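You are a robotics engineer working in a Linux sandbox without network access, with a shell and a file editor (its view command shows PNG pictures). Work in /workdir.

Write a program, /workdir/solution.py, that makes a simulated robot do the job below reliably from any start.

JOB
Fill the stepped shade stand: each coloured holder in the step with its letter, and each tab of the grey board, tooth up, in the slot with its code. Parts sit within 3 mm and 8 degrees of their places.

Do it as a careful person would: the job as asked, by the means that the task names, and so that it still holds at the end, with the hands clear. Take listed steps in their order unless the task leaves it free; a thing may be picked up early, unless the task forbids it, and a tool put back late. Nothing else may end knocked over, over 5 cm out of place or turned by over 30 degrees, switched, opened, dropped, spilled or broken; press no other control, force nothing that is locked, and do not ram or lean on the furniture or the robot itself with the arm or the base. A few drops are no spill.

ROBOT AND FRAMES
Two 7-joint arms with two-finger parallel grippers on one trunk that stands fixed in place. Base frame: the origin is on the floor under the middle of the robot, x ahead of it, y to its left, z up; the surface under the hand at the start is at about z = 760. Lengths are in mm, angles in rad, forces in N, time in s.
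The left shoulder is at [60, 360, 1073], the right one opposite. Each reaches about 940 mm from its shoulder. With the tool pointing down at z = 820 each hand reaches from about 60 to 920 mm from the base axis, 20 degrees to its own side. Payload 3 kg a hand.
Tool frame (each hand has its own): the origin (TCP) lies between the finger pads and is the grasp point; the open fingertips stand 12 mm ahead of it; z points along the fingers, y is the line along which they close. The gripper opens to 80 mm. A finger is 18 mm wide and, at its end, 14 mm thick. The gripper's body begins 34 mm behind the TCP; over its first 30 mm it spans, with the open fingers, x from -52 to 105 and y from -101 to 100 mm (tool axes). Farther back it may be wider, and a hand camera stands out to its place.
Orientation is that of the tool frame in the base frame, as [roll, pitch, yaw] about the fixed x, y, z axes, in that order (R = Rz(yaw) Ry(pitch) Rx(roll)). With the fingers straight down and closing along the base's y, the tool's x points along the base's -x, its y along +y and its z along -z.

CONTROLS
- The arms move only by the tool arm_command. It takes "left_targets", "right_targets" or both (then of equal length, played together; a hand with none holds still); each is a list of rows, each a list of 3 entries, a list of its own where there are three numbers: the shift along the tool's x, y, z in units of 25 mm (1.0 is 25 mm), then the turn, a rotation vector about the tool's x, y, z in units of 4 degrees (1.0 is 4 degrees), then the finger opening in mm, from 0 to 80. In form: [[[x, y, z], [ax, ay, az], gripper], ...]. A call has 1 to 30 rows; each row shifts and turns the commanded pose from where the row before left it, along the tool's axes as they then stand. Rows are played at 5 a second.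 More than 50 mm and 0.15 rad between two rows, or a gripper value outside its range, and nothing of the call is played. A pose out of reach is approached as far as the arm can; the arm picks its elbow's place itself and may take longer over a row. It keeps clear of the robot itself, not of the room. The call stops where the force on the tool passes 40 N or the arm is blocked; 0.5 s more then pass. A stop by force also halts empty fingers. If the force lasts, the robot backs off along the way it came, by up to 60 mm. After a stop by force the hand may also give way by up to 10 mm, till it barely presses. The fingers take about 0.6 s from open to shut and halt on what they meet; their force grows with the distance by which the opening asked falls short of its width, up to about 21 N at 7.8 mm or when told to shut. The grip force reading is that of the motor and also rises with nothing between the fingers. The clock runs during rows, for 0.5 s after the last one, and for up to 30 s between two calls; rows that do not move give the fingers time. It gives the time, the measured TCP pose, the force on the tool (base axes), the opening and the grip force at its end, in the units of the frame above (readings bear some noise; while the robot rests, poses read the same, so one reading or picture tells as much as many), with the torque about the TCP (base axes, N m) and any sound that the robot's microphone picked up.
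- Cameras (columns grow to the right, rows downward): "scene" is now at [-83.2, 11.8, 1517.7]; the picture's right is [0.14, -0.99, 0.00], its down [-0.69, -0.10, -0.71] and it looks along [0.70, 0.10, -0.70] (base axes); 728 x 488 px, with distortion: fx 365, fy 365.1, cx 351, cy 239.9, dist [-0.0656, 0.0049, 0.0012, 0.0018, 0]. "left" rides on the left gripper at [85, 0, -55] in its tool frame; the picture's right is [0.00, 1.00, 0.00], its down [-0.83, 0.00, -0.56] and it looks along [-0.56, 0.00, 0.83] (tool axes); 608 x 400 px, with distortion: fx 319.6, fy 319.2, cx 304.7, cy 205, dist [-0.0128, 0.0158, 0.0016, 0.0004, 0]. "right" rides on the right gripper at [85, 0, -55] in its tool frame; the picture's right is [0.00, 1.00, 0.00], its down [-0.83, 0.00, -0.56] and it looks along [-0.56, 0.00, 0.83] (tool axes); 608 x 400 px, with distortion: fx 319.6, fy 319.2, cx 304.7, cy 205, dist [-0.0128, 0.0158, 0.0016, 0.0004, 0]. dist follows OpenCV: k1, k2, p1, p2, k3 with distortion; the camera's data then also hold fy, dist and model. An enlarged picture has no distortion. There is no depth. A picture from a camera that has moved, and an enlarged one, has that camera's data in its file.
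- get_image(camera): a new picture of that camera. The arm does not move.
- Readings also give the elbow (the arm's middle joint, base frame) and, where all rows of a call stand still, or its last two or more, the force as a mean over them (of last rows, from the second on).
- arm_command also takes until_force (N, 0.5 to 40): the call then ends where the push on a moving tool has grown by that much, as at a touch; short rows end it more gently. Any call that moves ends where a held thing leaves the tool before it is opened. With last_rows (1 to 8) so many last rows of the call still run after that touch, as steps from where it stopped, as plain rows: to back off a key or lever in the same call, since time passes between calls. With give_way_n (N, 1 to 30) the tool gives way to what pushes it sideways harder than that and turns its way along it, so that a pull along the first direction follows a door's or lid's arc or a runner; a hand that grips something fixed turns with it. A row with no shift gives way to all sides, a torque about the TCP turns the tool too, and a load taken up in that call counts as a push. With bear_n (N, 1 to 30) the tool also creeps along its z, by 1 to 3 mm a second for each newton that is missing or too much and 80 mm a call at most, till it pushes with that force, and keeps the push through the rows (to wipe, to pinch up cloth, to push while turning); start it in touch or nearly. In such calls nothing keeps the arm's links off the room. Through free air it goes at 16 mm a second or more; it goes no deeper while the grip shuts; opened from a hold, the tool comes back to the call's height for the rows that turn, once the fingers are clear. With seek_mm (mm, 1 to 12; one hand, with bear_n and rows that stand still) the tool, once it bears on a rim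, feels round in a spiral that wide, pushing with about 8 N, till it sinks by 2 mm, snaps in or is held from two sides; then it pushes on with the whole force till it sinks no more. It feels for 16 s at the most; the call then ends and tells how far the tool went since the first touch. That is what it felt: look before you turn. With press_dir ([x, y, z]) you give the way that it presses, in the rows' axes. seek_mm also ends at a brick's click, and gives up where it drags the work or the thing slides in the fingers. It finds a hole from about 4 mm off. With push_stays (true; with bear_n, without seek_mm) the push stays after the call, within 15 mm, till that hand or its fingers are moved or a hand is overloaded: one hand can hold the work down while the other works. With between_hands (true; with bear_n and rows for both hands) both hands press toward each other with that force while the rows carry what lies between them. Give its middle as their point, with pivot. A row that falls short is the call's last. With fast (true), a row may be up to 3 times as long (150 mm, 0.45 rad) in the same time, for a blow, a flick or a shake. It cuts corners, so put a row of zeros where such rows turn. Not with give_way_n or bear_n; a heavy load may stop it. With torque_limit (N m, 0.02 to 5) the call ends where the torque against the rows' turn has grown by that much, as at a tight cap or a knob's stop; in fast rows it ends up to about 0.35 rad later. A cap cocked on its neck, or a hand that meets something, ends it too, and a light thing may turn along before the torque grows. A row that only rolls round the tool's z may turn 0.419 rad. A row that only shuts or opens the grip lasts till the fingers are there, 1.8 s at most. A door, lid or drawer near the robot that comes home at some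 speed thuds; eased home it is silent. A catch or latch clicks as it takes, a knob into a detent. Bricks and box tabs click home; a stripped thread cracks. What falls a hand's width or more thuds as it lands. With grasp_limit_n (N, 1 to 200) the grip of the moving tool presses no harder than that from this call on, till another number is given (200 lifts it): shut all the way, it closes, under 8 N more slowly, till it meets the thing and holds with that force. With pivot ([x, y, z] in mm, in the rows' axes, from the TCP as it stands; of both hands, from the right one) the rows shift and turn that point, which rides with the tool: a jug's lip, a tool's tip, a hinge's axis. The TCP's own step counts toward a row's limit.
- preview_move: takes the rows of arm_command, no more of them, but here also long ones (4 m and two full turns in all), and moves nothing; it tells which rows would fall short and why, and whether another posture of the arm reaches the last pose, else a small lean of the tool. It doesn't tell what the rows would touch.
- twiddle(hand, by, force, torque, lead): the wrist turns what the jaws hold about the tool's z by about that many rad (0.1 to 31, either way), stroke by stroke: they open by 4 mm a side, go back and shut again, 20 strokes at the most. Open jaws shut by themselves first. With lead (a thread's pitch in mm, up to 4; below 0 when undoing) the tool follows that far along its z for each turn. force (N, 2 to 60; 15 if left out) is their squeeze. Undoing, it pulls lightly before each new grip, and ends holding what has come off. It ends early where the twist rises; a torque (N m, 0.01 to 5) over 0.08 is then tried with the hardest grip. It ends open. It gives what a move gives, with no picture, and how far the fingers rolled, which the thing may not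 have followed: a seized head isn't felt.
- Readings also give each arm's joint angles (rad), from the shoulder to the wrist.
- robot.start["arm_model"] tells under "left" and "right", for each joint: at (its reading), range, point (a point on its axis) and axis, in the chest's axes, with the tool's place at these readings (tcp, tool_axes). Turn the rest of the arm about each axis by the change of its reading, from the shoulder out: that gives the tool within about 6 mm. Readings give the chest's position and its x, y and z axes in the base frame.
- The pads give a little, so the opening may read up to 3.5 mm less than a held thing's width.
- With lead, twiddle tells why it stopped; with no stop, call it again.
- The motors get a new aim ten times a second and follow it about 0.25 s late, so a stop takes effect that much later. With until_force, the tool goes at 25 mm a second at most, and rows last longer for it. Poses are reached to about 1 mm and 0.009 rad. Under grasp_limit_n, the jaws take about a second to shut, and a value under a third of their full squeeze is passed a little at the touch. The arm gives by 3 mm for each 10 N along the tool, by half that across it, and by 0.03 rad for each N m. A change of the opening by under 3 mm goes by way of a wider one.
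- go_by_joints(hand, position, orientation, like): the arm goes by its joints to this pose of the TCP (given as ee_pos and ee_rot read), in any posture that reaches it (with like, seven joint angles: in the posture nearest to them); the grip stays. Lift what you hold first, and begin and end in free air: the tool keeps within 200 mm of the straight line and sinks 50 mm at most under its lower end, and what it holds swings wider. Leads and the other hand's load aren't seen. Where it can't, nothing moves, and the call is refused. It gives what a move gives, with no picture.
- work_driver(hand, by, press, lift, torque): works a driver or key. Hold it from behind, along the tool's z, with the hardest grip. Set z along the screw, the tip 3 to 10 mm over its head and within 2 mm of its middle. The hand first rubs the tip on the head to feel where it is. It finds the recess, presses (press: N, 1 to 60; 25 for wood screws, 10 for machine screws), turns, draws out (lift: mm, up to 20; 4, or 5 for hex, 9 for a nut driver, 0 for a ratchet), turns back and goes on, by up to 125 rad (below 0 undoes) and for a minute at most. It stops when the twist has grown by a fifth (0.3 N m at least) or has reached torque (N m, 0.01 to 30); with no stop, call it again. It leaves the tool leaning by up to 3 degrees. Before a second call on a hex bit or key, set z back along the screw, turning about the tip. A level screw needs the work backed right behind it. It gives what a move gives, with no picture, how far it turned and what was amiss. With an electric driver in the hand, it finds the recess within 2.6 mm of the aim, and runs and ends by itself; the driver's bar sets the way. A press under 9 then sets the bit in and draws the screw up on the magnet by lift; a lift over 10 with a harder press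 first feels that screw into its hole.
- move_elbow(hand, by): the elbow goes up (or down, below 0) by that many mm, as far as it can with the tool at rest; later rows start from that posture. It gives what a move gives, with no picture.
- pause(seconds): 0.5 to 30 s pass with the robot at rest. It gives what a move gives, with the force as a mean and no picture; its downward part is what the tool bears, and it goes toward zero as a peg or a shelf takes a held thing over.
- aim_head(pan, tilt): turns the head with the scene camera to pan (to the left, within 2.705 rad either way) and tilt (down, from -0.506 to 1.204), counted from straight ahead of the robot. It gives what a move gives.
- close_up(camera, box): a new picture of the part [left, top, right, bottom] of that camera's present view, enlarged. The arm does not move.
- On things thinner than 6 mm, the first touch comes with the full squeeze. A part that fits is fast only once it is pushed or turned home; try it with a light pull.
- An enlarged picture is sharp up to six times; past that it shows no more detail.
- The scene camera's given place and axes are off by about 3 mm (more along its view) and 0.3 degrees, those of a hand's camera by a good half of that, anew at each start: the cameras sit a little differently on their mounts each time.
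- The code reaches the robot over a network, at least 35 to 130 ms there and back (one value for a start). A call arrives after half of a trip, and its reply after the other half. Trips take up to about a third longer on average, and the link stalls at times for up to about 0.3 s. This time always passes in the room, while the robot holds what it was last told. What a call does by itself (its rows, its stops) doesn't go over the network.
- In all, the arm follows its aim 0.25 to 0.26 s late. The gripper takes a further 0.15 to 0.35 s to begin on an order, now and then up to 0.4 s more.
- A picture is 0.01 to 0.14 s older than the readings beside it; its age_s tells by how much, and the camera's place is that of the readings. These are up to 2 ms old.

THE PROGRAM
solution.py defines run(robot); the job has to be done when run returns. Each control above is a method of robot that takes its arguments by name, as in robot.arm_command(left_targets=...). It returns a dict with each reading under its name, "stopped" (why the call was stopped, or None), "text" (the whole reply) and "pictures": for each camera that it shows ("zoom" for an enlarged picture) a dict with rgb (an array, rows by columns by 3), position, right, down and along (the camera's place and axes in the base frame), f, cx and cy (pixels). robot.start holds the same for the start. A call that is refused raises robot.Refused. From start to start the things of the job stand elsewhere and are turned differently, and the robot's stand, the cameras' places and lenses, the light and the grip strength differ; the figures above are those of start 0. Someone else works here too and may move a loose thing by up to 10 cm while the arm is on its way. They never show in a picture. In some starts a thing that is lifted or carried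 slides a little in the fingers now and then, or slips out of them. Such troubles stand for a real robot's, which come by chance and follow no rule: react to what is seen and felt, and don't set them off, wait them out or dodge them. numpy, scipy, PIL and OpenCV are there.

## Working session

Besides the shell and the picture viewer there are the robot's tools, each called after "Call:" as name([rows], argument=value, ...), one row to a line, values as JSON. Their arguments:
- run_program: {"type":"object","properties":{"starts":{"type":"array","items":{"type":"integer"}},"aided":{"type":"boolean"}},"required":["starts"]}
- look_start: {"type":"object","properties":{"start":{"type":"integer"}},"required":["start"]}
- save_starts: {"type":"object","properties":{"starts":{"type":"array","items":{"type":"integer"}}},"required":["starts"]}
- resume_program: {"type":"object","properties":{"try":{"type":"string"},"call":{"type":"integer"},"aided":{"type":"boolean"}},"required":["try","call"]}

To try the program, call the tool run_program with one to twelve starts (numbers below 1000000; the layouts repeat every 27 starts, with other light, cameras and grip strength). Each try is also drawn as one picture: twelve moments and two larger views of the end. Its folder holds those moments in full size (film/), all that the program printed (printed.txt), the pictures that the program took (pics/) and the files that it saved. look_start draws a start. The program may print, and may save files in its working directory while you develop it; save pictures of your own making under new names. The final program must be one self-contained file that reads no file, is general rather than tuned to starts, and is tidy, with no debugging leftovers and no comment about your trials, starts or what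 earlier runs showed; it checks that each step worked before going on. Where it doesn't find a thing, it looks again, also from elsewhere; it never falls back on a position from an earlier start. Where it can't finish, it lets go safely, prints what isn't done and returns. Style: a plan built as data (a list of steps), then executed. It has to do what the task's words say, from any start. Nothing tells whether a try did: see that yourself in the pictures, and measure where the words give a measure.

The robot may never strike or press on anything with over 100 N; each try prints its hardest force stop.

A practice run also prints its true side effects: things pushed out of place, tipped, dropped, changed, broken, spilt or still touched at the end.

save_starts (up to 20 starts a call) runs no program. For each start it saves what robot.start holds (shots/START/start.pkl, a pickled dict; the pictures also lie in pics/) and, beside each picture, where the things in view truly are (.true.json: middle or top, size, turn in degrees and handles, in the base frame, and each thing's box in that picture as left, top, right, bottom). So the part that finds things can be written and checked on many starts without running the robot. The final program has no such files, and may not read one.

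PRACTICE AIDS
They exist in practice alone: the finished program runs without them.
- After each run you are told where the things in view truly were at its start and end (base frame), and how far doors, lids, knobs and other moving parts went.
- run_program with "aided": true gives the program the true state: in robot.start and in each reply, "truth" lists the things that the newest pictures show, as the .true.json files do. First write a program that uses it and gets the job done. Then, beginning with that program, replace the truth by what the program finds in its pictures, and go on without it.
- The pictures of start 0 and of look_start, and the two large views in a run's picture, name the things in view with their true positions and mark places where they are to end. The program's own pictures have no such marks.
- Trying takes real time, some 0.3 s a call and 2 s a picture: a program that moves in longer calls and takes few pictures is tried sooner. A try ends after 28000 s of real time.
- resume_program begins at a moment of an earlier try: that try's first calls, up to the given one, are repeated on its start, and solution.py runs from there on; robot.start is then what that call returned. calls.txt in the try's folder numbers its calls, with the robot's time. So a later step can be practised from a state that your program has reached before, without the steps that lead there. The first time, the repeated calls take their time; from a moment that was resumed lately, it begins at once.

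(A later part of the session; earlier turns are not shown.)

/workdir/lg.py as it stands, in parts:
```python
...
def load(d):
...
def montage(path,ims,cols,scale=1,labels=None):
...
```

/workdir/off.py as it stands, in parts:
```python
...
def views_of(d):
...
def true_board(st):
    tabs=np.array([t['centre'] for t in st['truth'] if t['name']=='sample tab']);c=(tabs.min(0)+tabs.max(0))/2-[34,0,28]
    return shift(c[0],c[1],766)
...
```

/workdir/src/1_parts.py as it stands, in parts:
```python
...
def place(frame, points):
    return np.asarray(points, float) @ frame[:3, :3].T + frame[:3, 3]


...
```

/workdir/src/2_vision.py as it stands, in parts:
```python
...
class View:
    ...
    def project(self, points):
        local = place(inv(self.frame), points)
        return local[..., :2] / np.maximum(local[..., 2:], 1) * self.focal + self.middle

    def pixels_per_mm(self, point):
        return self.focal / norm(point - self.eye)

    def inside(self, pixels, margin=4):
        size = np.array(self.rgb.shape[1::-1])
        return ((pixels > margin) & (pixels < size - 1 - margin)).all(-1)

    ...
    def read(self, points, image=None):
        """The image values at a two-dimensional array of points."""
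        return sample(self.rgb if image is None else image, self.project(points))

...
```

```bash
cd /workdir; cut -c1-200 runs/013_start0/notes.txt | grep -v -E "watch|STEP" | head -150
```

```text
[5 t6.6] detour [242.86, 288.9]
[5 t6.6] detour [242.86, 288.9, 310.74]
[17 t29.9] detour [366.91, 302.18]
[17 t29.9] detour [366.91, 302.18, 300.93]
[19 t36.5] detour [242.86, 293.6]
[19 t36.5] detour [242.86, 293.6, 333.64]
[29 t54.6] near 0.76 [-1.35, -2.65, 0.24]
[29 t54.6] map None
[40 t80.3] detour [358.13, 211.54]
[40 t80.3] detour [358.13, 211.54, 291.36]
[41 t86.7] detour [216.67, 209.38]
[41 t86.7] detour [216.67, 209.38, 209.68]
[49 t102.1] calibrated 8 0.14 [2.91, 0.41, -1.05, -0.0, 0.0, 0.0, -0.69, 0.25, -1.55, 0.0, 0.0, -0.0, -1.42, 0.92, 2.69, -0.0, 0.0, -0.0]
[49 t102.1] board [640.06, 109.84, 765.19] 0.21 ['A', 'B', 'C']
[53 t113.4] codes ['C3', 'A1', 'B4', 'B2', 'C4', 'A2', 'A3', 'C2', 'B1', 'C1', 'A4', 'B3'] [0.82, 0.85, 0.81, 0.85, 0.83, 0.87, 0.89, 0.85, 0.78, 0.81, 0.86, 0.81] True
[53 t113.4] guess holder A 0.88 [636.06, -126.98, 778.0]
[55 t118.5] rests [0.9]
[55 t118.5] search holder A 0.86 [636.23, -125.59, 770.67] [-1.97, -0.74, 76.05]
[55 t118.5] guess holder B 0.67 [564.06, 320.02, 778.0]
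[57 t125.9] rests [0.46, 0.38, 0.36, 0.29, 0.27, 0.21, 0.21, 0.19, 0.05, 0.05, 0.05, 0.0]
[57 t125.9] search holder B 0.72 [564.16, 320.76, 770.78] [6.23, -7.19, -134.98]
[57 t125.9] guess holder C 0.7 [567.06, 107.02, 778.0]
[59 t140.0] rests [0.88]
[59 t140.0] search holder C 0.89 [565.41, 110.14, 777.0] [-1.29, -1.19, -0.17]
[59 t140.0] leg holder A 1 left [0.0, 37.0, 28.0] [0.0, -0.0, -1.0] 24.0 [-6.0, 0.0, 10.0]
[61 t144.9] hover holder A 0.9 [-0.54, 0.38, 1.71] [1.87, -0.42, 0.28]
[61 t144.9] both holder A 0.83 [635.73, -125.37, 772.28] [-0.56, 0.63, 76.27]
[67 t152.9] gripped holder A 23.4 0.14 0.25 [0.1, 0.1, 0.8]
[70 t157.7] held holder A 23.4 0.9 [-0.22, -0.23, -0.72] [0.42, -0.11, -0.28]
[70 t157.7] carrier the stand 0.79 [-0.03, -0.21, 0.06] -0.12
[71 t159.1] settled 3.08 [0.37, 0.26, 0.32]
[72 t160.3] entered False [0.1, -0.04, 3.42] [-0.6, 0.2, 0.8] 23.4
[76 t166.3] carrier the stand 0.89 [0.24, 0.54, -0.0] 0.13
[76 t166.3] inspect holder A 0.9 [0.06, 0.26, 0.03] [-0.68, -0.63, -0.39]
[76 t166.3] carrier holder A 0.93 [-0.02, 0.34, -0.01] -0.17
[76 t166.3] leg holder B 1 left [0.0, 0.0, 29.92] [0.0, -0.26, -0.97] 24.0 [32.0, 0.0, 21.0]
[78 t170.8] hover holder B 0.88 [-3.78, -0.53, 5.69] [-0.84, -8.48, 0.27]
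[80 t173.5] inspect holder B 0.85 [-3.94, -0.28, 5.91] [0.11, -8.07, -0.03]
[80 t173.5] TROUBLE seat holder B holder B has moved
[80 t173.5] leg holder B 1 left [0.0, 0.0, 29.92] [0.0, -0.26, -0.97] 24.0 [32.0, 0.0, 21.0]
[82 t176.9] hover holder B 0.81 [0.23, -0.59, -0.69] [-0.54, -0.69, 0.22]
[82 t176.9] both holder B 0.88 [560.18, 320.34, 776.86] [-4.0, -10.12, -135.16]
[84 t181.1] gripped holder B 24.0 -0.63 -0.42 [-0.4, 0.4, 0.2]
[87 t187.8] held holder B 23.8 0.91 [0.34, -0.1, -1.02] [-0.8, -0.63, 0.21]
[87 t187.8] carrier the stand 0.84 [-0.08, -0.21, -0.03] 0.02
[90 t191.1] settled 2.5 [-0.1, 0.55, 0.18]
[91 t192.2] entered False [-0.47, 0.29, 2.98] [-0.2, -0.9, -0.9] 23.8
[95 t200.9] carrier the stand 0.89 [-0.2, -0.1, -0.01] -0.04
[95 t200.9] inspect holder B 0.91 [-0.26, 0.2, 0.32] [-1.08, 0.47, -0.41]
[95 t200.9] carrier holder B 0.93 [-0.05, 0.34, 0.0] -0.05
[95 t200.9] leg holder C 1 left [0.0, 0.0, 28.0] [0.0, -0.0, -1.0] 24.0 [70.0, 0.0, 32.0]
[97 t206.1] hover holder C 0.86 [-0.74, -0.25, 0.7] [2.17, 1.19, 0.29]
[97 t206.1] both holder C 0.85 [564.79, 110.07, 778.26] [0.34, -0.36, 0.2]
[100 t211.5] gripped holder C 23.8 0.53 -0.23 [-1.1, 0.3, -0.1]
[104 t215.7] held holder C 23.8 0.83 [0.06, 0.26, 0.1] [0.58, 0.34, -0.17]
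[104 t215.7] carrier the stand 0.75 [-0.1, -0.42, 0.01] -0.12
[105 t217.0] settled 2.5 [-0.01, -0.43, 0.36]
[106 t218.2] entered False [0.26, 0.67, 2.66] [-0.2, 2.1, -0.4] 23.8
[110 t224.4] carrier the stand 0.94 [0.24, 0.48, -0.0] 0.08
[110 t224.4] inspect holder C 0.9 [-0.11, -0.0, 0.43] [-1.26, 0.39, -0.71]
[110 t224.4] carrier holder C 0.92 [0.11, 0.2, 0.01] -0.27
[110 t224.4] leg tab A4 1 left [0.0, 0.0, 46.0] [0.0, 0.0, -1.0] 9.6 [6.1, -37.5, 10.0]
[112 t229.4] hover tab A4 1.0 [0.09, -0.03, -0.08] [0.02, 0.4, 0.12]
[116 t235.3] gripped tab A4 8.9 -0.02 0.01 [0.0, 0.2, -0.2]
[119 t239.0] held tab A4 8.9 0.94 [0.15, -0.02, 0.08] [0.76, -0.0, 0.05]
[119 t239.0] carrier holder A 0.82 [0.35, 0.18, 0.04] 0.04
[122 t242.4] settled 2.5 [-0.05, 0.07, -0.0]
[123 t244.2] entered False [-0.45, -0.03, 2.3] [0.3, -0.2, -0.4] 8.9
[127 t249.0] inspect tab A4 0.97 [-1.08, -0.17, 0.78] [0.03, -0.01, 0.83]
[127 t249.0] leg tab A1 1 left [0.0, 0.0, 37.5] [0.0, -0.0, -1.0] 3.0 [6.1, 37.5, 10.0]
[129 t253.7] hover tab A1 0.98 [0.44, 3.22, 0.48] [0.41, 0.15, 1.33]
[132 t258.6] gripped tab A1 2.5 0.28 -0.22 [0.9, -0.2, -0.1]
[135 t262.2] held tab A1 2.6 0.97 [0.02, -0.29, 0.16] [-0.14, -0.07, 0.38]
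[135 t262.2] carrier holder A 0.91 [-0.73, -1.25, 0.02] 0.23
[137 t264.5] settled 2.5 [-0.05, -0.13, 0.02]
[138 t266.3] entered False [0.25, -0.39, 3.12] [0.9, 2.5, -0.6] 2.7
[143 t274.1] inspect tab A1 0.96 [0.91, 0.21, 0.22] [-0.05, 0.42, 0.29]
[143 t274.1] leg tab A2 1 left [0.0, 0.0, 37.5] [0.0, -0.0, -1.0] 3.0 [6.1, 12.5, 10.0]
[145 t278.6] hover tab A2 0.91 [-2.91, 0.64, 0.05] [-0.14, 0.56, -0.48]
[151 t286.4] gripped tab A2 2.7 0.19 0.13 [0.3, 0.4, -0.3]
[154 t290.8] held tab A2 2.7 0.96 [-0.0, -0.02, 0.08] [0.2, 0.23, 0.47]
[154 t290.8] carrier holder A 0.91 [0.18, 0.24, 0.01] -0.33
[157 t294.2] settled 2.5 [-0.26, -0.16, -0.26]
[158 t296.0] entered False [-0.39, 0.44, 3.04] [0.0, -0.5, -0.7] 2.7
[163 t303.7] inspect tab A2 0.94 [-0.21, 0.6, 0.9] [0.23, 0.13, 0.96]
[163 t303.7] leg tab A3 1 right [0.0, 0.0, 38.88] [0.0, 0.13, -0.99] 3.0 [6.1, -12.5, 10.0]
[163 t303.7] detour [223.08, 216.67]
[163 t303.7] detour [223.08, 216.67, 216.67]
[165 t309.3] detour [450.55, 212.0]
[165 t309.3] detour [450.55, 212.0, 329.86]
[167 t315.3] hover tab A3 0.96 [-0.73, 0.59, 0.15] [0.49, 0.8, 1.45]
[173 t323.1] gripped tab A3 2.4 0.28 -0.4 [0.2, 0.5, 0.0]
[176 t326.9] held tab A3 2.4 0.87 [-0.22, -0.09, 0.3] [-0.79, -0.81, -0.0]
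[176 t326.9] carrier holder A 0.94 [0.06, 0.49, 0.04] 0.01
[178 t329.3] settled 2.5 [-0.01, -0.14, 0.33]
[179 t331.1] entered False [0.09, -0.05, 2.13] [-0.5, -3.3, 0.4] 2.4
[183 t338.0] inspect tab A3 0.91 [0.51, 0.47, -0.39] [0.15, 0.48, 1.11]
[183 t338.0] leg tab B3 1 right [0.0, 0.0, 37.5] [0.0, 0.0, -1.0] 3.0 [6.1, -12.5, 10.0]
[185 t343.0] hover tab B3 0.99 [-0.88, -0.31, 0.58] [-0.12, -0.18, -0.09]
[189 t349.0] gripped tab B3 2.7 -0.18 0.26 [-1.5, 0.7, 0.3]
[192 t352.6] held tab B3 2.7 0.91 [-0.14, 0.36, 0.01] [0.61, 0.14, 0.35]
[192 t352.6] carrier holder B 0.83 [-0.1, -0.11, 0.0] -0.74
[194 t354.8] settled 2.5 [-0.19, -0.51, 0.34]
[195 t356.6] entered False [0.51, 0.09, 2.64] [-0.5, -0.4, -0.4] 2.7
[199 t363.7] inspect tab B3 0.98 [0.53, -0.6, 0.4] [-0.3, 0.22, 1.1]
[199 t363.7] leg tab B1 1 left [0.0, 0.0, 37.5] [0.0, -0.0, -1.0] 3.0 [6.1, 37.5, 10.0]
[199 t363.7] detour [365.82, 212.0]
[199 t363.7] detour [365.82, 212.0, 313.27]
[201 t372.1] detour [215.79, 212.5]
[201 t372.1] detour [215.79, 212.5, 212.5]
[203 t377.0] hover tab B1 0.99 [-0.85, 0.23, 0.56] [0.29, 0.11, 1.56]
[207 t382.7] gripped tab B1 2.4 0.08 -0.24 [-0.9, 0.0, 0.0]
[210 t387.4] held tab B1 2.4 0.98 [-0.01, -0.2, 0.2] [0.56, 0.25, 0.66]
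[210 t387.4] carrier holder B 0.92 [0.32, -0.53, 0.01] 0.88
[212 t389.6] settled 2.5 [-0.02, 0.44, 0.4]
[213 t391.4] entered False [-0.02, 0.74, 1.7] [-1.2, 0.4, -0.6] 2.4
[217 t398.2] inspect tab B1 0.97 [0.58, 0.29, 0.08] [0.07, 0.45, 0.62]
[217 t398.2] leg tab B2 1 left [0.0, 0.0, 36.88] [0.0, -0.13, -0.99] 3.0 [6.1, 12.5, 10.0]
[219 t402.7] hover tab B2 0.94 [0.1, 0.25, 0.17] [-0.03, 0.32, 0.55]
[225 t410.2] gripped tab B2 2.5 -0.61 0.79 [1.4, 0.6, 0.6]
[229 t414.9] held tab B2 2.5 0.9 [-0.08, 0.07, 0.08] [0.04, 0.16, 0.44]
[229 t414.9] carrier holder B 0.88 [-0.49, 0.23, 0.02] 0.02
[233 t419.2] settled 4.01 [0.25, 0.37, -0.21]
[234 t420.8] entered False [0.42, 0.34, 4.99] [0.3, -0.5, 0.7] 2.5
[239 t428.6] inspect tab B2 0.99 [0.8, -0.11, 0.14] [-0.1, 0.26, 0.52]
[239 t428.6] leg tab B4 1 left [0.0, 0.0, 37.5] [0.0, -0.0, -1.0] 3.0 [6.1, -37.5, 10.0]
[241 t432.9] hover tab B4 0.98 [0.37, 0.37, 0.47] [0.27, 0.05, 0.79]
[247 t440.7] gripped tab B4 2.7 0.58 0.32 [0.5, -0.4, -0.3]
[250 t444.9] held tab B4 2.7 0.94 [-0.01, 0.14, -0.08] [-0.08, 0.26, 0.38]
[250 t444.9] carrier holder B 0.91 [0.15, 0.35, 0.01] -0.02
[254 t449.0] settled 2.5 [-0.34, -0.23, 0.14]
[255 t450.7] entered False [-0.14, -0.23, 2.14] [-0.1, -1.1, 0.5] 2.7
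[260 t458.4] inspect tab B4 0.98 [0.48, -0.4, 0.15] [0.14, 0.32, 0.38]
[260 t458.4] leg tab C1 1 left [0.0, 0.0, 46.0] [-0.26, 0.0, -0.97] 9.6 [6.1, 37.5, 10.0]
[262 t462.1] hover tab C1 0.97 [-0.7, -0.22, 0.49] [0.21, 0.38, 1.63]
[268 t469.6] gripped tab C1 9.0 0.19 -0.51 [0.1, 0.3, 0.2]
[271 t473.0] held tab C1 9.0 0.97 [-0.4, 0.05, -0.07] [-0.22, -0.73, 0.02]
[271 t473.0] carrier holder C 0.87 [0.17, -0.96, -0.0] 0.16
[273 t475.5] settled 2.5 [-0.14, 0.16, -0.47]
[274 t477.4] entered False [0.56, -0.32, 3.03] [-0.6, 2.7, 1.0] 9.0
[278 t482.7] inspect tab C1 0.99 [-0.32, 0.19, 0.4] [0.17, 0.36, 0.26]
[278 t482.7] leg tab C2 1 left [0.0, 0.0, 36.25] [0.0, 0.26, -0.97] 3.0 [6.1, 12.5, 10.0]
[280 t487.5] hover tab C2 1.0 [-0.36, -0.26, 0.6] [0.82, 0.04, -0.25]
[282 t491.3] gripped tab C2 2.8 -0.23 -0.41 [-1.2, -1.0, 0.7]
[285 t495.1] held tab C2 2.4 0.94 [0.2, -0.82, 0.14] [0.23, 0.66, 0.74]
[285 t495.1] carrier holder C 0.93 [-0.38, 0.25, 0.01] -0.07
[286 t496.3] settled 2.5 [-0.0, -0.58, 0.15]
[287 t498.0] entered False [0.4, -0.81, 3.45] [-4.2, 0.9, 12.9] 2.4
[291 t505.0] inspect tab C2 1.0 [0.66, -0.16, 0.15] [0.12, 0.33, 0.51]
[291 t505.0] leg tab C3 1 left [0.0, 0.0, 36.88] [0.0, -0.13, -0.99] 3.0 [6.1, -12.5, 10.0]
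```

```bash
cd /workdir; cat hm.py; python3 hm.py runs/013_start0 runs/013_start3 runs/013_start12 runs/013_start21; python3 - <<'E'
import lg
L=lg.load('/workdir/runs/013_start0')
prev=None
for i,(n,kw,r) in enumerate(L):
    for t in r.get('truth') or []:
        if 'jar' in t['name'] and 'now' in t and t['now']!=prev: print(i,n,t);prev=t['now']
print([ (i,len(r.get('truth') or [])) for i,(n,kw,r) in enumerate(L)][:30])
E
```

```text
import sys,glob,numpy as np,cv2,lg
def draw(H):
    H=H[20:-15,25:-25]
    im=cv2.applyColorMap(np.uint8(np.clip(H,0,255)),cv2.COLORMAP_TURBO)[:,:,::-1].copy();im[H==0]=0
    im=cv2.resize(im,None,fx=4,fy=4,interpolation=cv2.INTER_NEAREST)
    def px(x,y): return (int(((y+618)/6-25)*4+2),int(((x-60+396)/6-20)*4+2))
    cv2.rectangle(im,px(-100,-205),px(100,205),(255,255,255));cv2.circle(im,px(48,-353),25,(255,255,255))
    for x in (8,60):
        for y in (108,142,176): cv2.circle(im,px(x,y),2,(255,255,255));cv2.circle(im,px(x,-y),2,(255,255,255))
    return im[::-1,::-1]
if __name__=='__main__':
    lg.montage('v/a.png',[draw(np.load(d+'/heights.npy')) for d in sys.argv[1:]],2,1.0,sys.argv[1:])
52 arm_command {'name': 'powder jar lid', 'centre': [788.0, -44.0, 840.0], 'handles': [[780.0, -58.0, 859.0]], 'moves': 'turns', 'axis': [0.88, -0.47, 0.0], 'pivot': [795.0, -30.0, 822.0], 'now': 128.0, 'shut_open': [0.0, 170.0]}
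187 arm_command {'name': 'powder jar lid', 'centre': [786.0, -47.0, 827.0], 'handles': [[774.0, -69.0, 834.0]], 'moves': 'turns', 'axis': [0.88, -0.47, 0.0], 'pivot': [797.0, -28.0, 822.0], 'now': 163.2, 'shut_open': [0.0, 170.0]}
[(0, 16), (1, 16), (2, 16), (3, 16), (4, 16), (5, 16), (6, 16), (7, 16), (8, 16), (9, 16), (10, 16), (11, 16), (12, 16), (13, 16), (14, 16), (15, 16), (16, 16), (17, 16), (18, 16), (19, 16), (20, 16), (21, 16), (22, 16), (23, 16), (24, 16), (25, 16), (26, 16), (27, 16), (28, 16), (29, 16)]
```

View /workdir/v/a.png

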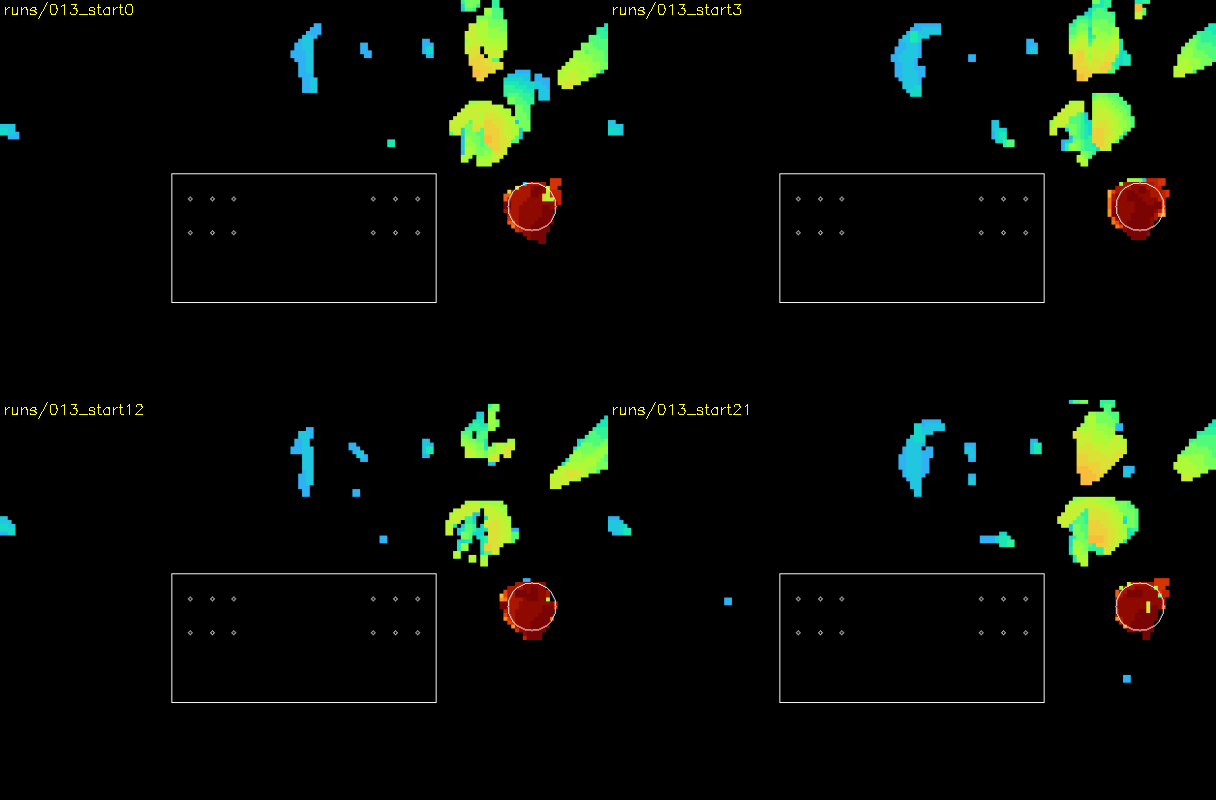

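```bash
cd /workdir; cat > t12.py <<'E'
exec(open('off.py').read())
d=sys.argv[1];st,lens,V=views_of(d);B=true_board(st)
ims=[];lab=[]
for i,v in V['all'].items():
    if i>30: break
    p=v.project(place(B,(155,-150,60)))
    if v.inside(p):
        s=int(v.pixels_per_mm(place(B,(155,-150,60)))*110)
        im=cv2.getRectSubPix(v.rgb,(3*s,2*s),(float(p[0]),float(p[1])));ims.append(im);lab.append(f'{i} {place(inv(B),v.eye).round()}')
lg.montage('v/a.png',ims,3,0.8,lab)
E
python3 t12.py runs/013_start0
```

```text
(no output)
```

View /workdir/v/a.png

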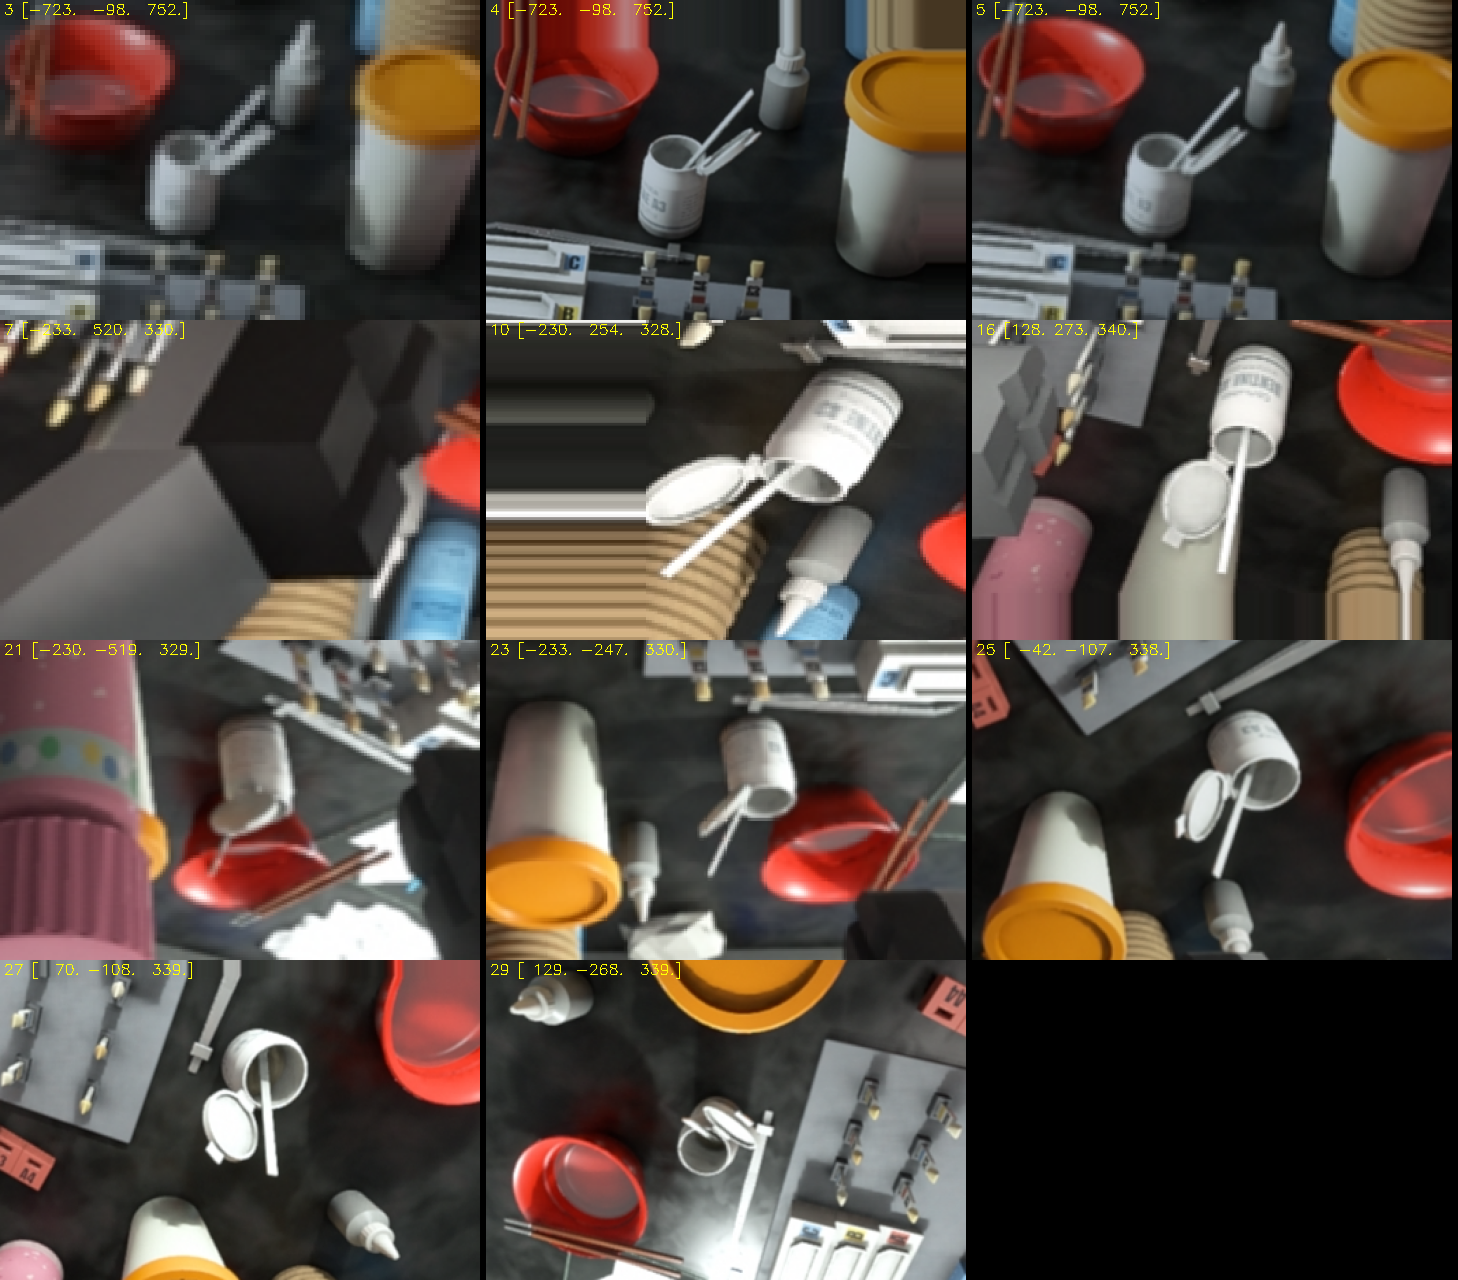

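```bash
cd /workdir; cut -c1-200 runs/013_start3/notes.txt | grep -v -E "watch|STEP|detour" | head -90
```

```text
[33 t60.0] near 0.82 [4.32, 6.65, -3.28]
[33 t60.0] map None
[54 t110.9] calibrated 8 0.07 [0.06, -0.81, 3.39, 0.0, 0.0, -0.0, -1.31, 0.46, 0.44, 0.0, 0.0, -0.01, -0.6, 0.45, -3.2, -0.0, -0.0, -0.0]
[54 t110.9] board [639.93, 9.81, 766.11] 0.15 ['A', 'B', 'C']
[58 t122.5] codes ['C3', 'A1', 'B4', 'B2', 'C4', 'A2', 'A3', 'C2', 'B1', 'C1', 'A4', 'B3'] [0.82, 0.84, 0.77, 0.8, 0.78, 0.87, 0.89, 0.81, 0.79, 0.78, 0.85, 0.8] True
[58 t122.5] guess holder A 0.9 [569.93, -278.06, 778.0]
[60 t127.8] rests [0.88]
[60 t127.8] search holder A 0.88 [568.98, -279.37, 774.09] [0.49, 1.97, 128.33]
[60 t127.8] guess holder B 0.52 [554.93, 237.94, 778.0]
[62 t135.4] rests [0.33, 0.28, 0.27, 0.26, 0.19, 0.1, 0.08, 0.04, 0.0, -0.0, -0.03, -0.11]
[62 t135.4] search holder B 0.34 [536.07, 228.83, 772.33] [-131.48, -4.69, 119.73]
[64 t148.0] guess holder B 0.46 [569.93, 246.94, 778.0]
[64 t148.0] guess holder B 0.34 [662.93, -218.06, 778.0]
[67 t155.6] guess holder B 0.27 [761.93, -209.06, 778.0]
[81 t187.6] guess holder B 0.73 [554.93, 237.94, 778.0]
[81 t187.6] guess holder B 0.23 [533.93, 180.94, 778.0]
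[84 t193.8] guess holder B 0.21 [563.93, 297.94, 778.0]
[86 t196.9] rests [0.26, 0.25, 0.24, 0.23, 0.21, 0.18, 0.07, -0.05, -0.08, -0.1, -0.1, -0.11]
[86 t196.9] search holder B 0.36 [554.62, 240.82, 778.02] [-2.83, -2.99, -9.12]
[96 t228.2] TROUBLE find holder B holder B is nowhere to be seen
[96 t228.2] guess holder B 0.52 [554.93, 237.94, 778.0]
[102 t244.6] guess holder B 0.47 [569.93, 246.94, 778.0]
[102 t244.6] guess holder B 0.34 [662.93, -218.06, 778.0]
[104 t251.3] guess holder B 0.28 [764.93, -206.06, 778.0]
[120 t284.9] guess holder B 0.7 [554.93, 237.94, 778.0]
[120 t284.9] guess holder B 0.21 [533.93, 180.94, 778.0]
[123 t290.6] guess holder B 0.21 [560.93, 297.94, 778.0]
[126 t294.6] rests [0.25, 0.24, 0.22, 0.2, 0.16, 0.1, 0.08, -0.07, -0.09, -0.09, -0.1, -0.11]
[126 t294.6] search holder B 0.3 [556.71, 239.88, 777.26] [-4.75, -1.15, -8.44]
[136 t325.6] TROUBLE find holder B holder B is nowhere to be seen
[136 t325.6] guess holder B 0.52 [554.93, 237.94, 778.0]
[143 t342.7] guess holder B 0.45 [545.93, 252.94, 778.0]
[143 t342.7] guess holder B 0.36 [656.93, -230.06, 778.0]
[145 t349.5] guess holder B 0.27 [824.93, -233.06, 778.0]
[159 t379.2] guess holder B 0.7 [554.93, 237.94, 778.0]
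[159 t379.2] guess holder B 0.21 [533.93, 180.94, 778.0]
[175 t409.1] TROUBLE find holder B holder B is nowhere to be seen
[175 t409.1] guess holder C 0.71 [560.93, -113.06, 778.0]
[178 t415.7] rests [0.88, 0.55]
[178 t415.7] search holder C 0.87 [559.62, -113.65, 780.04] [-1.61, 0.13, -57.64]
[178 t415.7] leg holder A 1 right [0.0, 0.0, 30.85] [0.0, -0.71, -0.71] 24.0 [-6.0, 0.0, 10.0]
[181 t428.0] hover holder A 0.84 [0.71, -1.05, -0.73] [-2.47, 4.78, 0.1]
[181 t428.0] both holder A 0.71 [569.72, -280.39, 773.09] [-6.34, 1.69, 128.42]
[187 t436.5] gripped holder A 23.0 0.8 -0.42 [-0.1, -0.1, 0.5]
[191 t448.6] held holder A 23.5 0.84 [0.04, 0.47, -2.82] [0.21, 0.54, -0.04]
[191 t448.6] carrier the stand 0.86 [-0.0, 0.27, -0.02] -0.04
[195 t453.2] settled 2.5 [0.57, -0.88, 0.29]
[196 t454.4] entered False [0.43, 0.45, 2.88] [-0.7, 0.1, -0.9] 23.5
[200 t461.4] carrier the stand 0.95 [0.52, -0.22, -0.02] 0.02
[200 t461.4] inspect holder A 0.91 [0.02, -0.15, 0.17] [-0.92, -0.61, -0.44]
[200 t461.4] carrier holder A 0.95 [0.0, -0.01, -0.0] -0.12
[202 t468.1] guess holder B 0.46 [569.93, 246.94, 778.0]
[204 t472.5] rests [0.89, 0.58]
[204 t472.5] search holder B 0.9 [555.73, 239.73, 777.33] [-6.42, -0.77, -15.31]
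[204 t472.5] leg holder B 1 left [0.0, 20.0, 28.0] [0.0, -0.0, -1.0] 24.0 [32.0, 0.0, 21.0]
[206 t479.6] hover holder B 0.9 [-0.16, 0.53, -1.09] [1.42, 0.57, 0.21]
[206 t479.6] both holder B 0.85 [555.79, 240.12, 776.28] [-5.17, -1.41, -14.97]
[212 t488.3] gripped holder B 23.4 0.32 -0.63 [0.1, -0.3, 0.5]
[216 t493.8] held holder B 23.4 0.91 [0.11, 0.08, 0.41] [-0.29, -1.15, 0.24]
[216 t493.8] carrier the stand 0.84 [-0.54, -0.58, -0.01] -0.08
[217 t495.4] settled 3.39 [-0.29, 0.12, 0.2]
[218 t496.8] entered True [0.91, 0.12, 5.5] [-0.6, 0.7, 0.1] 23.4
[219 t497.6] TROUBLE seat holder B holder B does not go in
[223 t506.0] guess holder B 0.85 [701.93, 12.94, 778.0]
[226 t515.1] rests [0.52, 0.42, 0.41, 0.36, 0.35, 0.3, 0.23, 0.21, 0.2, 0.18, 0.16, 0.16]
[226 t515.1] search holder B 0.51 [677.18, 10.33, 780.02] [1.26, -1.58, 0.48]
[226 t515.1] guess holder B 0.37 [653.93, -218.06, 778.0]
[228 t524.1] guess holder B 0.35 [680.93, -44.06, 778.0]
[230 t527.2] rests [0.62, 0.48, 0.46, 0.39, 0.35, 0.35, 0.25, 0.19, 0.12, 0.01, 0.0, -0.02]
[230 t527.2] search holder B 0.61 [686.91, 10.38, 776.32] [-1.71, 59.52, -1.91]
[230 t527.2] TROUBLE seat holder B no hand has room to take holder B or to put it in
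[230 t527.2] TROUBLE seat holder B no hand has room to take holder B or to put it in
[230 t527.2] leg holder C 1 right [0.0, 0.0, 28.0] [0.0, 0.0, -1.0] 24.0 [70.0, 0.0, 32.0]
[232 t537.9] hover holder C 0.85 [0.25, -0.89, -1.06] [1.03, 0.64, 0.25]
[232 t537.9] both holder C 0.7 [559.84, -114.24, 778.86] [0.02, 0.62, -57.12]
[238 t546.5] gripped holder C 23.6 -0.22 -0.54 [0.5, 0.9, -0.5]
[241 t551.1] held holder C 23.6 0.81 [-0.1, 0.56, -0.3] [0.77, 0.87, -0.33]
[241 t551.1] carrier the stand 0.6 [0.18, 0.47, -0.02] 0.02
[242 t552.6] settled 2.5 [0.23, -0.36, 0.04]
[243 t553.9] entered False [-0.07, 0.24, 2.74] [0.4, 1.4, 0.3] 23.6
[247 t561.7] carrier the stand 0.77 [0.18, -0.11, -0.02] 0.06
[247 t561.7] inspect holder C 0.92 [-0.19, 0.02, 0.41] [-1.05, -0.08, -0.38]
[247 t561.7] carrier holder C 0.94 [-0.07, 0.18, 0.01] -0.04
[247 t561.7] leg tab A4 1 right [0.0, 0.0, 46.0] [0.0, 0.0, -1.0] 9.6 [6.1, -37.5, 10.0]
[249 t566.1] hover tab A4 1.0 [-0.84, -0.1, 0.45] [0.05, 0.11, 0.22]
[255 t574.5] gripped tab A4 8.5 0.31 0.45 [0.5, -0.1, 0.2]
[258 t578.4] held tab A4 8.5 0.94 [-0.17, -0.1, 0.05] [0.82, -0.28, 0.06]
[258 t578.4] carrier holder A 0.9 [-0.2, 0.46, 0.04] -0.08
[262 t583.2] settled 2.5 [-0.29, 0.83, -0.31]
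[263 t585.0] entered False [0.01, -0.78, 2.49] [-0.4, 0.7, -0.7] 8.5
```

```bash
cd /workdir; cut -c1-200 runs/013_start12/notes.txt | grep -v -E "watch|STEP|detour" | head -100; echo; cut -c1-230 runs/013_start21/notes.txt | grep -v -E "STEP|detour" | sed -n 19,34p
```

```text
[31 t57.7] near 0.84 [2.97, 1.84, 0.36]
[31 t57.7] map None
[51 t105.8] calibrated 8 0.13 [1.77, 1.45, -0.39, 0.0, -0.0, -0.0, 0.54, 1.68, -1.51, -0.0, -0.0, 0.0, 0.5, 0.75, 0.8, -0.0, -0.0, 0.0]
[51 t105.8] board [690.14, -39.81, 765.98] -0.27 ['A', 'B', 'C']
[57 t118.8] codes ['C3', 'A1', 'B4', 'B2', 'C4', 'A2', 'A3', 'C2', 'B1', 'C1', 'A4', 'B3'] [0.85, 0.85, 0.82, 0.83, 0.82, 0.84, 0.87, 0.82, 0.81, 0.79, 0.84, 0.82] True
[57 t118.8] guess holder A 0.92 [635.14, -349.05, 778.0]
[61 t131.6] rests [0.85, 0.57]
[61 t131.6] search holder A 0.85 [636.49, -352.29, 774.21] [-1.38, 0.52, -82.84]
[61 t131.6] guess holder B 0.55 [716.14, 235.95, 778.0]
[63 t141.6] rests [0.85, 0.59]
[63 t141.6] search holder B 0.85 [716.57, 240.34, 771.16] [1.94, -1.42, -66.25]
[63 t141.6] guess holder C 0.74 [617.14, -43.05, 778.0]
[66 t151.2] rests [0.9]
[66 t151.2] search holder C 0.9 [614.97, -39.73, 778.13] [-1.53, -0.67, -0.76]
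[66 t151.2] leg holder A 1 right [0.0, -37.0, 28.0] [0.0, 0.0, -1.0] 24.0 [-6.0, 0.0, 10.0]
[69 t159.2] hover holder A 0.87 [-0.31, -0.09, -0.82] [1.03, 0.55, 0.15]
[69 t159.2] both holder A 0.83 [636.14, -352.39, 773.45] [-0.17, 0.11, -82.72]
[74 t166.4] gripped holder A 23.2 -0.24 0.47 [0.1, -0.2, 0.2]
[77 t173.6] held holder A 23.2 0.81 [0.01, 1.44, -1.12] [0.06, 0.63, -0.28]
[77 t173.6] carrier the stand 0.78 [0.01, -0.12, -0.06] 0.0
[79 t176.0] settled 2.5 [-0.02, -0.33, 0.21]
[80 t177.2] entered False [-0.14, -0.23, 4.21] [0.8, 1.4, -0.4] 23.2
[84 t183.0] carrier the stand 0.89 [-0.36, 0.27, -0.03] -0.03
[84 t183.0] inspect holder A 0.89 [0.18, 0.07, 0.02] [-0.96, -0.72, -0.34]
[84 t183.0] carrier holder A 0.96 [0.07, 0.21, 0.0] -0.04
[84 t183.0] leg holder B 1 left [0.0, 20.0, 28.0] [0.0, -0.0, -1.0] 24.0 [32.0, 0.0, 21.0]
[89 t199.8] hover holder B 0.82 [-0.11, 0.09, 1.6] [-2.0, 0.55, -0.2]
[89 t199.8] both holder B 0.85 [716.64, 240.43, 772.92] [0.27, -0.16, -66.4]
[95 t208.0] gripped holder B 23.5 0.64 -0.38 [0.4, 0.5, 0.2]
[99 t213.5] held holder B 23.5 0.87 [0.13, -0.49, -0.23] [-0.69, -0.01, -0.34]
[99 t213.5] carrier the stand 0.8 [0.23, -0.28, -0.02] -0.07
[101 t215.9] settled 2.5 [0.07, 0.54, 0.18]
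[102 t217.1] entered False [0.27, 0.24, 2.48] [-1.5, -0.8, -0.8] 23.5
[106 t224.7] carrier the stand 0.92 [-0.23, 0.19, -0.01] 0.09
[106 t224.7] inspect holder B 0.92 [0.01, 0.15, 0.53] [-0.93, -0.36, -0.39]
[106 t224.7] carrier holder B 0.95 [0.12, 0.3, 0.01] -0.06
[106 t224.7] leg holder C 1 right [0.0, 0.0, 28.0] [0.0, 0.0, -1.0] 24.0 [70.0, 0.0, 32.0]
[110 t239.2] hover holder C 0.83 [0.03, -0.54, 0.68] [0.92, 0.6, 0.18]
[110 t239.2] both holder C 0.87 [614.89, -39.9, 778.31] [-0.33, -0.36, -0.38]
[116 t247.5] gripped holder C 23.5 -0.11 0.71 [0.1, 0.1, -0.5]
[119 t250.9] held holder C 23.5 0.84 [0.23, -0.14, -0.2] [0.21, 0.21, -0.24]
[119 t250.9] carrier the stand 0.72 [1.4, 0.91, 0.01] -1.26
[123 t255.6] settled 2.5 [0.1, 0.72, -0.07]
[124 t256.9] entered True [-0.1, 0.42, 5.13] [-0.6, -0.4, 0.9] 23.5
[125 t257.8] TROUBLE seat holder C holder C does not go in
[129 t266.3] guess holder C 0.92 [806.14, -49.05, 778.0]
[132 t275.5] rests [0.0, 0.0, 0.0, 0.0, 0.0, 0.0, 0.0, 0.0, 0.0, 0.0, 0.0, 0.0]
[132 t275.5] search holder C 0.0 [764.14, -40.05, 775.0] [0.0, 0.0, 0.0]
[132 t275.5] guess holder C 0.55 [797.14, 85.95, 778.0]
[134 t280.7] rests [0.27, 0.26, 0.25, 0.25, 0.25, 0.21, 0.19, 0.17, 0.16, 0.08, 0.06, 0.03]
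[134 t280.7] search holder C 0.35 [798.99, 86.37, 781.08] [6.32, 67.23, 6.8]
[134 t280.7] guess holder C 0.44 [800.14, 10.95, 778.0]
[136 t293.3] rests [0.0, 0.0, 0.0, 0.0, 0.0, 0.0, 0.0, 0.0, 0.0, 0.0, 0.0, 0.0]
[136 t293.3] search holder C 0.0 [764.14, -28.05, 775.0] [0.0, 0.0, 6.0]
[151 t331.2] guess holder C 0.38 [893.14, 91.95, 778.0]
[154 t344.1] rests [0.26, 0.24, 0.17, 0.16, 0.16, 0.15, 0.15, 0.01, -0.02, -0.04, -0.07, -0.07]
[154 t344.1] search holder C 0.3 [808.62, 86.4, 789.89] [11.43, 92.71, 8.1]
[154 t344.1] guess holder C 0.36 [809.14, 85.95, 778.0]
[154 t344.1] guess holder C 0.36 [803.14, -85.05, 778.0]
[156 t357.2] rests [0.47, 0.42, 0.37, 0.0, 0.0, 0.0, 0.0, 0.0, 0.0, 0.0, 0.0, 0.0]
[156 t357.2] search holder C 0.49 [771.4, -58.39, 778.12] [107.47, -4.4, -143.03]
[166 t387.1] guess holder C 0.35 [803.14, -7.05, 778.0]
[166 t387.1] guess holder C 0.3 [800.14, 52.95, 778.0]
[169 t395.3] rests [0.23, 0.22, 0.17, 0.12, 0.1, 0.09, 0.07, 0.05, 0.05, 0.03, -0.01, -0.01]
[169 t395.3] search holder C 0.22 [773.04, 3.38, 777.08] [0.83, -162.51, -2.89]
[169 t395.3] guess holder C 0.3 [929.14, 94.95, 778.0]
[175 t420.9] rests [0.37, 0.29, 0.23, 0.17, 0.13, 0.1, 0.1, 0.09, 0.01, -0.05, -0.07, -0.08]
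[175 t420.9] search holder C 0.39 [905.21, 86.55, 768.22] [-89.82, 57.56, 85.85]
[175 t420.9] TROUBLE seat holder C holder C is nowhere to be seen
[178 t440.8] guess holder C 0.92 [806.14, -49.05, 778.0]
[181 t450.6] rests [0.0, 0.0, 0.0, 0.0, 0.0, 0.0, 0.0, 0.0, 0.0, 0.0, 0.0, 0.0]
[181 t450.6] search holder C 0.0 [761.14, -37.05, 775.0] [0.0, 0.0, 0.0]
[181 t450.6] guess holder C 0.54 [797.14, 85.95, 778.0]
[184 t456.7] rests [0.29, 0.27, 0.24, 0.2, 0.2, 0.19, 0.16, 0.16, 0.14, 0.09, 0.07, 0.01]
[184 t456.7] search holder C 0.35 [798.8, 88.56, 781.34] [6.84, 66.62, 7.47]
[184 t456.7] guess holder C 0.45 [800.14, 10.95, 778.0]
[187 t470.7] rests [0.22, 0.21, 0.0, 0.0, 0.0, 0.0, 0.0, 0.0, 0.0, 0.0, 0.0, 0.0]
[187 t470.7] search holder C 0.44 [752.51, -29.13, 781.8] [85.77, 0.51, 157.79]
[201 t507.9] guess holder C 0.38 [893.14, 91.95, 778.0]
[204 t520.3] rests [0.31, 0.3, 0.19, 0.17, 0.16, 0.14, 0.06, 0.04, 0.01, -0.03, -0.08, -0.08]
[204 t520.3] search holder C 0.34 [808.39, 78.49, 790.25] [13.91, 91.73, 9.8]
[204 t520.3] guess holder C 0.36 [809.14, 85.95, 778.0]
[204 t520.3] guess holder C 0.36 [803.14, -85.05, 778.0]
[206 t533.4] rests [0.0, 0.0, 0.0, 0.0, 0.0, 0.0, 0.0, 0.0, 0.0, 0.0, 0.0, 0.0]
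[206 t533.4] search holder C 0.0 [764.14, -52.05, 775.0] [0.0, 0.0, 174.0]
[218 t563.5] guess holder C 0.33 [803.14, -1.05, 778.0]
[218 t563.5] guess holder C 0.31 [929.14, 94.95, 778.0]
[223 t582.0] rests [0.38, 0.21, 0.16, 0.12, 0.11, 0.1, 0.08, 0.07, 0.01, -0.04, -0.07, -0.08]
[223 t582.0] search holder C 0.39 [905.47, 86.31, 768.38] [-89.21, 57.03, 86.04]
[223 t582.0] guess holder C 0.3 [800.14, 58.95, 778.0]
[226 t600.1] rests [0.36, 0.15, 0.13, 0.13, 0.12, 0.12, 0.12, 0.11, 0.11, 0.11, 0.1, 0.08]
[226 t600.1] search holder C 0.3 [753.44, -17.39, 772.15] [17.82, -89.91, 17.39]
[226 t600.1] TROUBLE seat holder C holder C is nowhere to be seen
[226 t600.1] leg tab A1 1 left [0.0, 0.0, 37.5] [0.0, -0.0, -1.0] 3.0 [6.1, 37.5, 10.0]
[229 t612.1] hover tab A1 0.98 [-0.43, 1.34, 0.46] [0.23, -0.07, 0.58]
[232 t616.6] gripped tab A1 2.6 -0.04 -0.4 [-1.4, -0.9, -0.8]
[236 t621.4] held tab A1 2.6 0.84 [0.19, -0.36, 0.18] [-0.2, -0.17, -0.07]
[236 t621.4] carrier holder A 0.88 [-0.96, -2.83, 0.02] 1.5
[240 t625.7] settled 2.5 [0.06, 0.07, -0.22]
[241 t627.4] entered False [-0.57, -0.33, 1.88] [-0.1, -0.4, -0.2] 2.6

[48 t100.5] watch left [723.5, 58.21, 787.76] 0.09 [710.95, 97.95, 935.06] -86.16 5.45
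[50 t103.4] watch left [723.5, 58.21, 787.76] 0.01 [682.65, 58.48, 935.29] -0.05 3.74
[52 t107.8] calibrated 8 0.17 [-1.35, 1.33, -0.3, 0.0, -0.0, 0.01, 0.08, -0.36, 2.18, -0.0, 0.0, -0.01, 1.17, -0.49, 0.63, 0.0, 0.01, -0.01]
[52 t107.8] board [690.15, 59.52, 765.45] 0.58 ['A', 'B', 'C']
[52 t107.8] watch left [722.67, 201.9, 793.77] 0.48 [664.14, 190.89, 911.69] -10.9 13.19
[55 t116.6] watch left [725.56, -82.08, 794.21] 0.48 [667.03, -93.1, 912.14] -10.9 13.19
[58 t121.8] codes ['C3', 'A1', 'B1', 'B2', 'C4', 'A2', 'A3', 'C2', 'B4', 'C1', 'A4', 'B3'] [0.29, 0.49, 0.59, 0.58, 0.6, 0.77, 0.32, 0.52, 0.53, 0.82, 0.87, 0.84] False
[58 t121.8] TROUBLE read the tabs the codes of the tabs are not clear
[58 t121.8] watch left [722.67, 201.9, 793.77] 0.48 [664.14, 190.89, 911.69] -10.9 13.19
[60 t125.7] watch left [725.56, -82.08, 794.21] 0.48 [667.03, -93.1, 912.14] -10.9 13.19
[62 t129.6] codes ['C3', 'A1', 'B4', 'B1', 'C4', 'A2', 'A3', 'C2', 'B2', 'C1', 'A4', 'B3'] [0.21, 0.44, 0.38, 0.66, 0.55, 0.72, 0.3, 0.51, 0.62, 0.82, 0.86, 0.85] False
[62 t129.6] TROUBLE read the tabs the codes of the tabs are not clear
[62 t129.6] watch left [722.67, 201.9, 793.77] 0.48 [664.14, 190.89, 911.69] -10.9 13.19
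[64 t133.4] watch left [725.56, -82.08, 794.21] 0.48 [667.03, -93.1, 912.14] -10.9 13.19
[66 t137.3] codes ['C3', 'A1', 'B4', 'B2', 'C4', 'A2', 'A3', 'C2', 'B1', 'C1', 'A4', 'B3'] [0.78, 0.83, 0.79, 0.84, 0.8, 0.88, 0.45, 0.64, 0.58, 0.81, 0.86, 0.85] False
[66 t137.3] guess holder A 0.91 [650.15, -260.97, 778.0]
```

```bash
cd /workdir; python3 - <<'E'
import lg
L=lg.load('/workdir/runs/013_start0')
prev=None
for i,(n,kw,r) in enumerate(L[:150]):
    s=sorted([tuple(t['centre']) for t in r.get('truth') or [] if t['name']=='sample tab' and t['centre'][1]>200])
    if s and s!=prev: print(i,n,s)
    prev=s
E
grep -B6 "C2 does not go in" runs/013_start3/notes.txt | cut -c1-170; grep -B6 "B1 does not go in" runs/013_start12/notes.txt | cut -c1-170; python3 lg.py runs/013_start3 3 0.7 62 86 204
```

```text
0 start [(648.0, 218.0, 794.0), (648.0, 252.0, 794.0), (648.0, 286.0, 794.0), (700.0, 218.0, 794.0), (700.0, 252.0, 794.0), (700.0, 286.0, 794.0)]
132 arm_command [(647.0, 252.0, 795.0), (648.0, 218.0, 794.0), (648.0, 286.0, 794.0), (700.0, 218.0, 794.0), (700.0, 252.0, 794.0), (700.0, 286.0, 794.0)]
133 arm_command [(647.0, 253.0, 839.0), (648.0, 218.0, 794.0), (648.0, 286.0, 794.0), (700.0, 218.0, 794.0), (700.0, 252.0, 794.0), (700.0, 286.0, 794.0)]
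134 arm_command [(648.0, 218.0, 794.0), (648.0, 286.0, 794.0), (700.0, 218.0, 794.0), (700.0, 252.0, 794.0), (700.0, 286.0, 794.0)]
[382 t784.6] hover tab C2 0.99 [-0.04, -0.81, 0.91] [-1.13, -0.46, -0.85]
[386 t790.9] gripped tab C2 2.4 -0.53 0.26 [0.1, -0.2, 0.0]
[389 t795.0] held tab C2 2.4 0.81 [0.0, -0.04, 0.02] [0.0, -0.98, -0.0]
[389 t795.0] carrier holder C 0.98 [0.54, 0.86, 0.03] 0.1
[393 t799.7] settled 2.5 [-0.42, 0.08, 0.26]
[394 t800.9] entered True [-0.42, 1.08, 13.96] [0.2, -0.6, -1.0] 2.4
[395 t801.7] TROUBLE put a tab into holder C tab C2 does not go in
[284 t700.9] hover tab B1 0.98 [0.49, 0.2, 0.83] [-0.66, 0.13, 0.94]
[290 t708.5] gripped tab B1 2.3 -0.25 -0.85 [3.2, 0.3, -0.5]
[293 t713.2] held tab B1 2.3 0.8 [0.1, 0.45, 0.25] [-0.35, 0.95, -0.2]
[293 t713.2] carrier holder B 0.97 [-0.82, -0.07, 0.0] -0.57
[297 t717.3] settled 2.5 [0.78, 0.35, -0.66]
[298 t718.6] entered True [2.24, -0.45, 14.04] [0.2, 0.4, 0.3] 2.3
[299 t719.3] TROUBLE put a tab into holder B tab B1 does not go in
```

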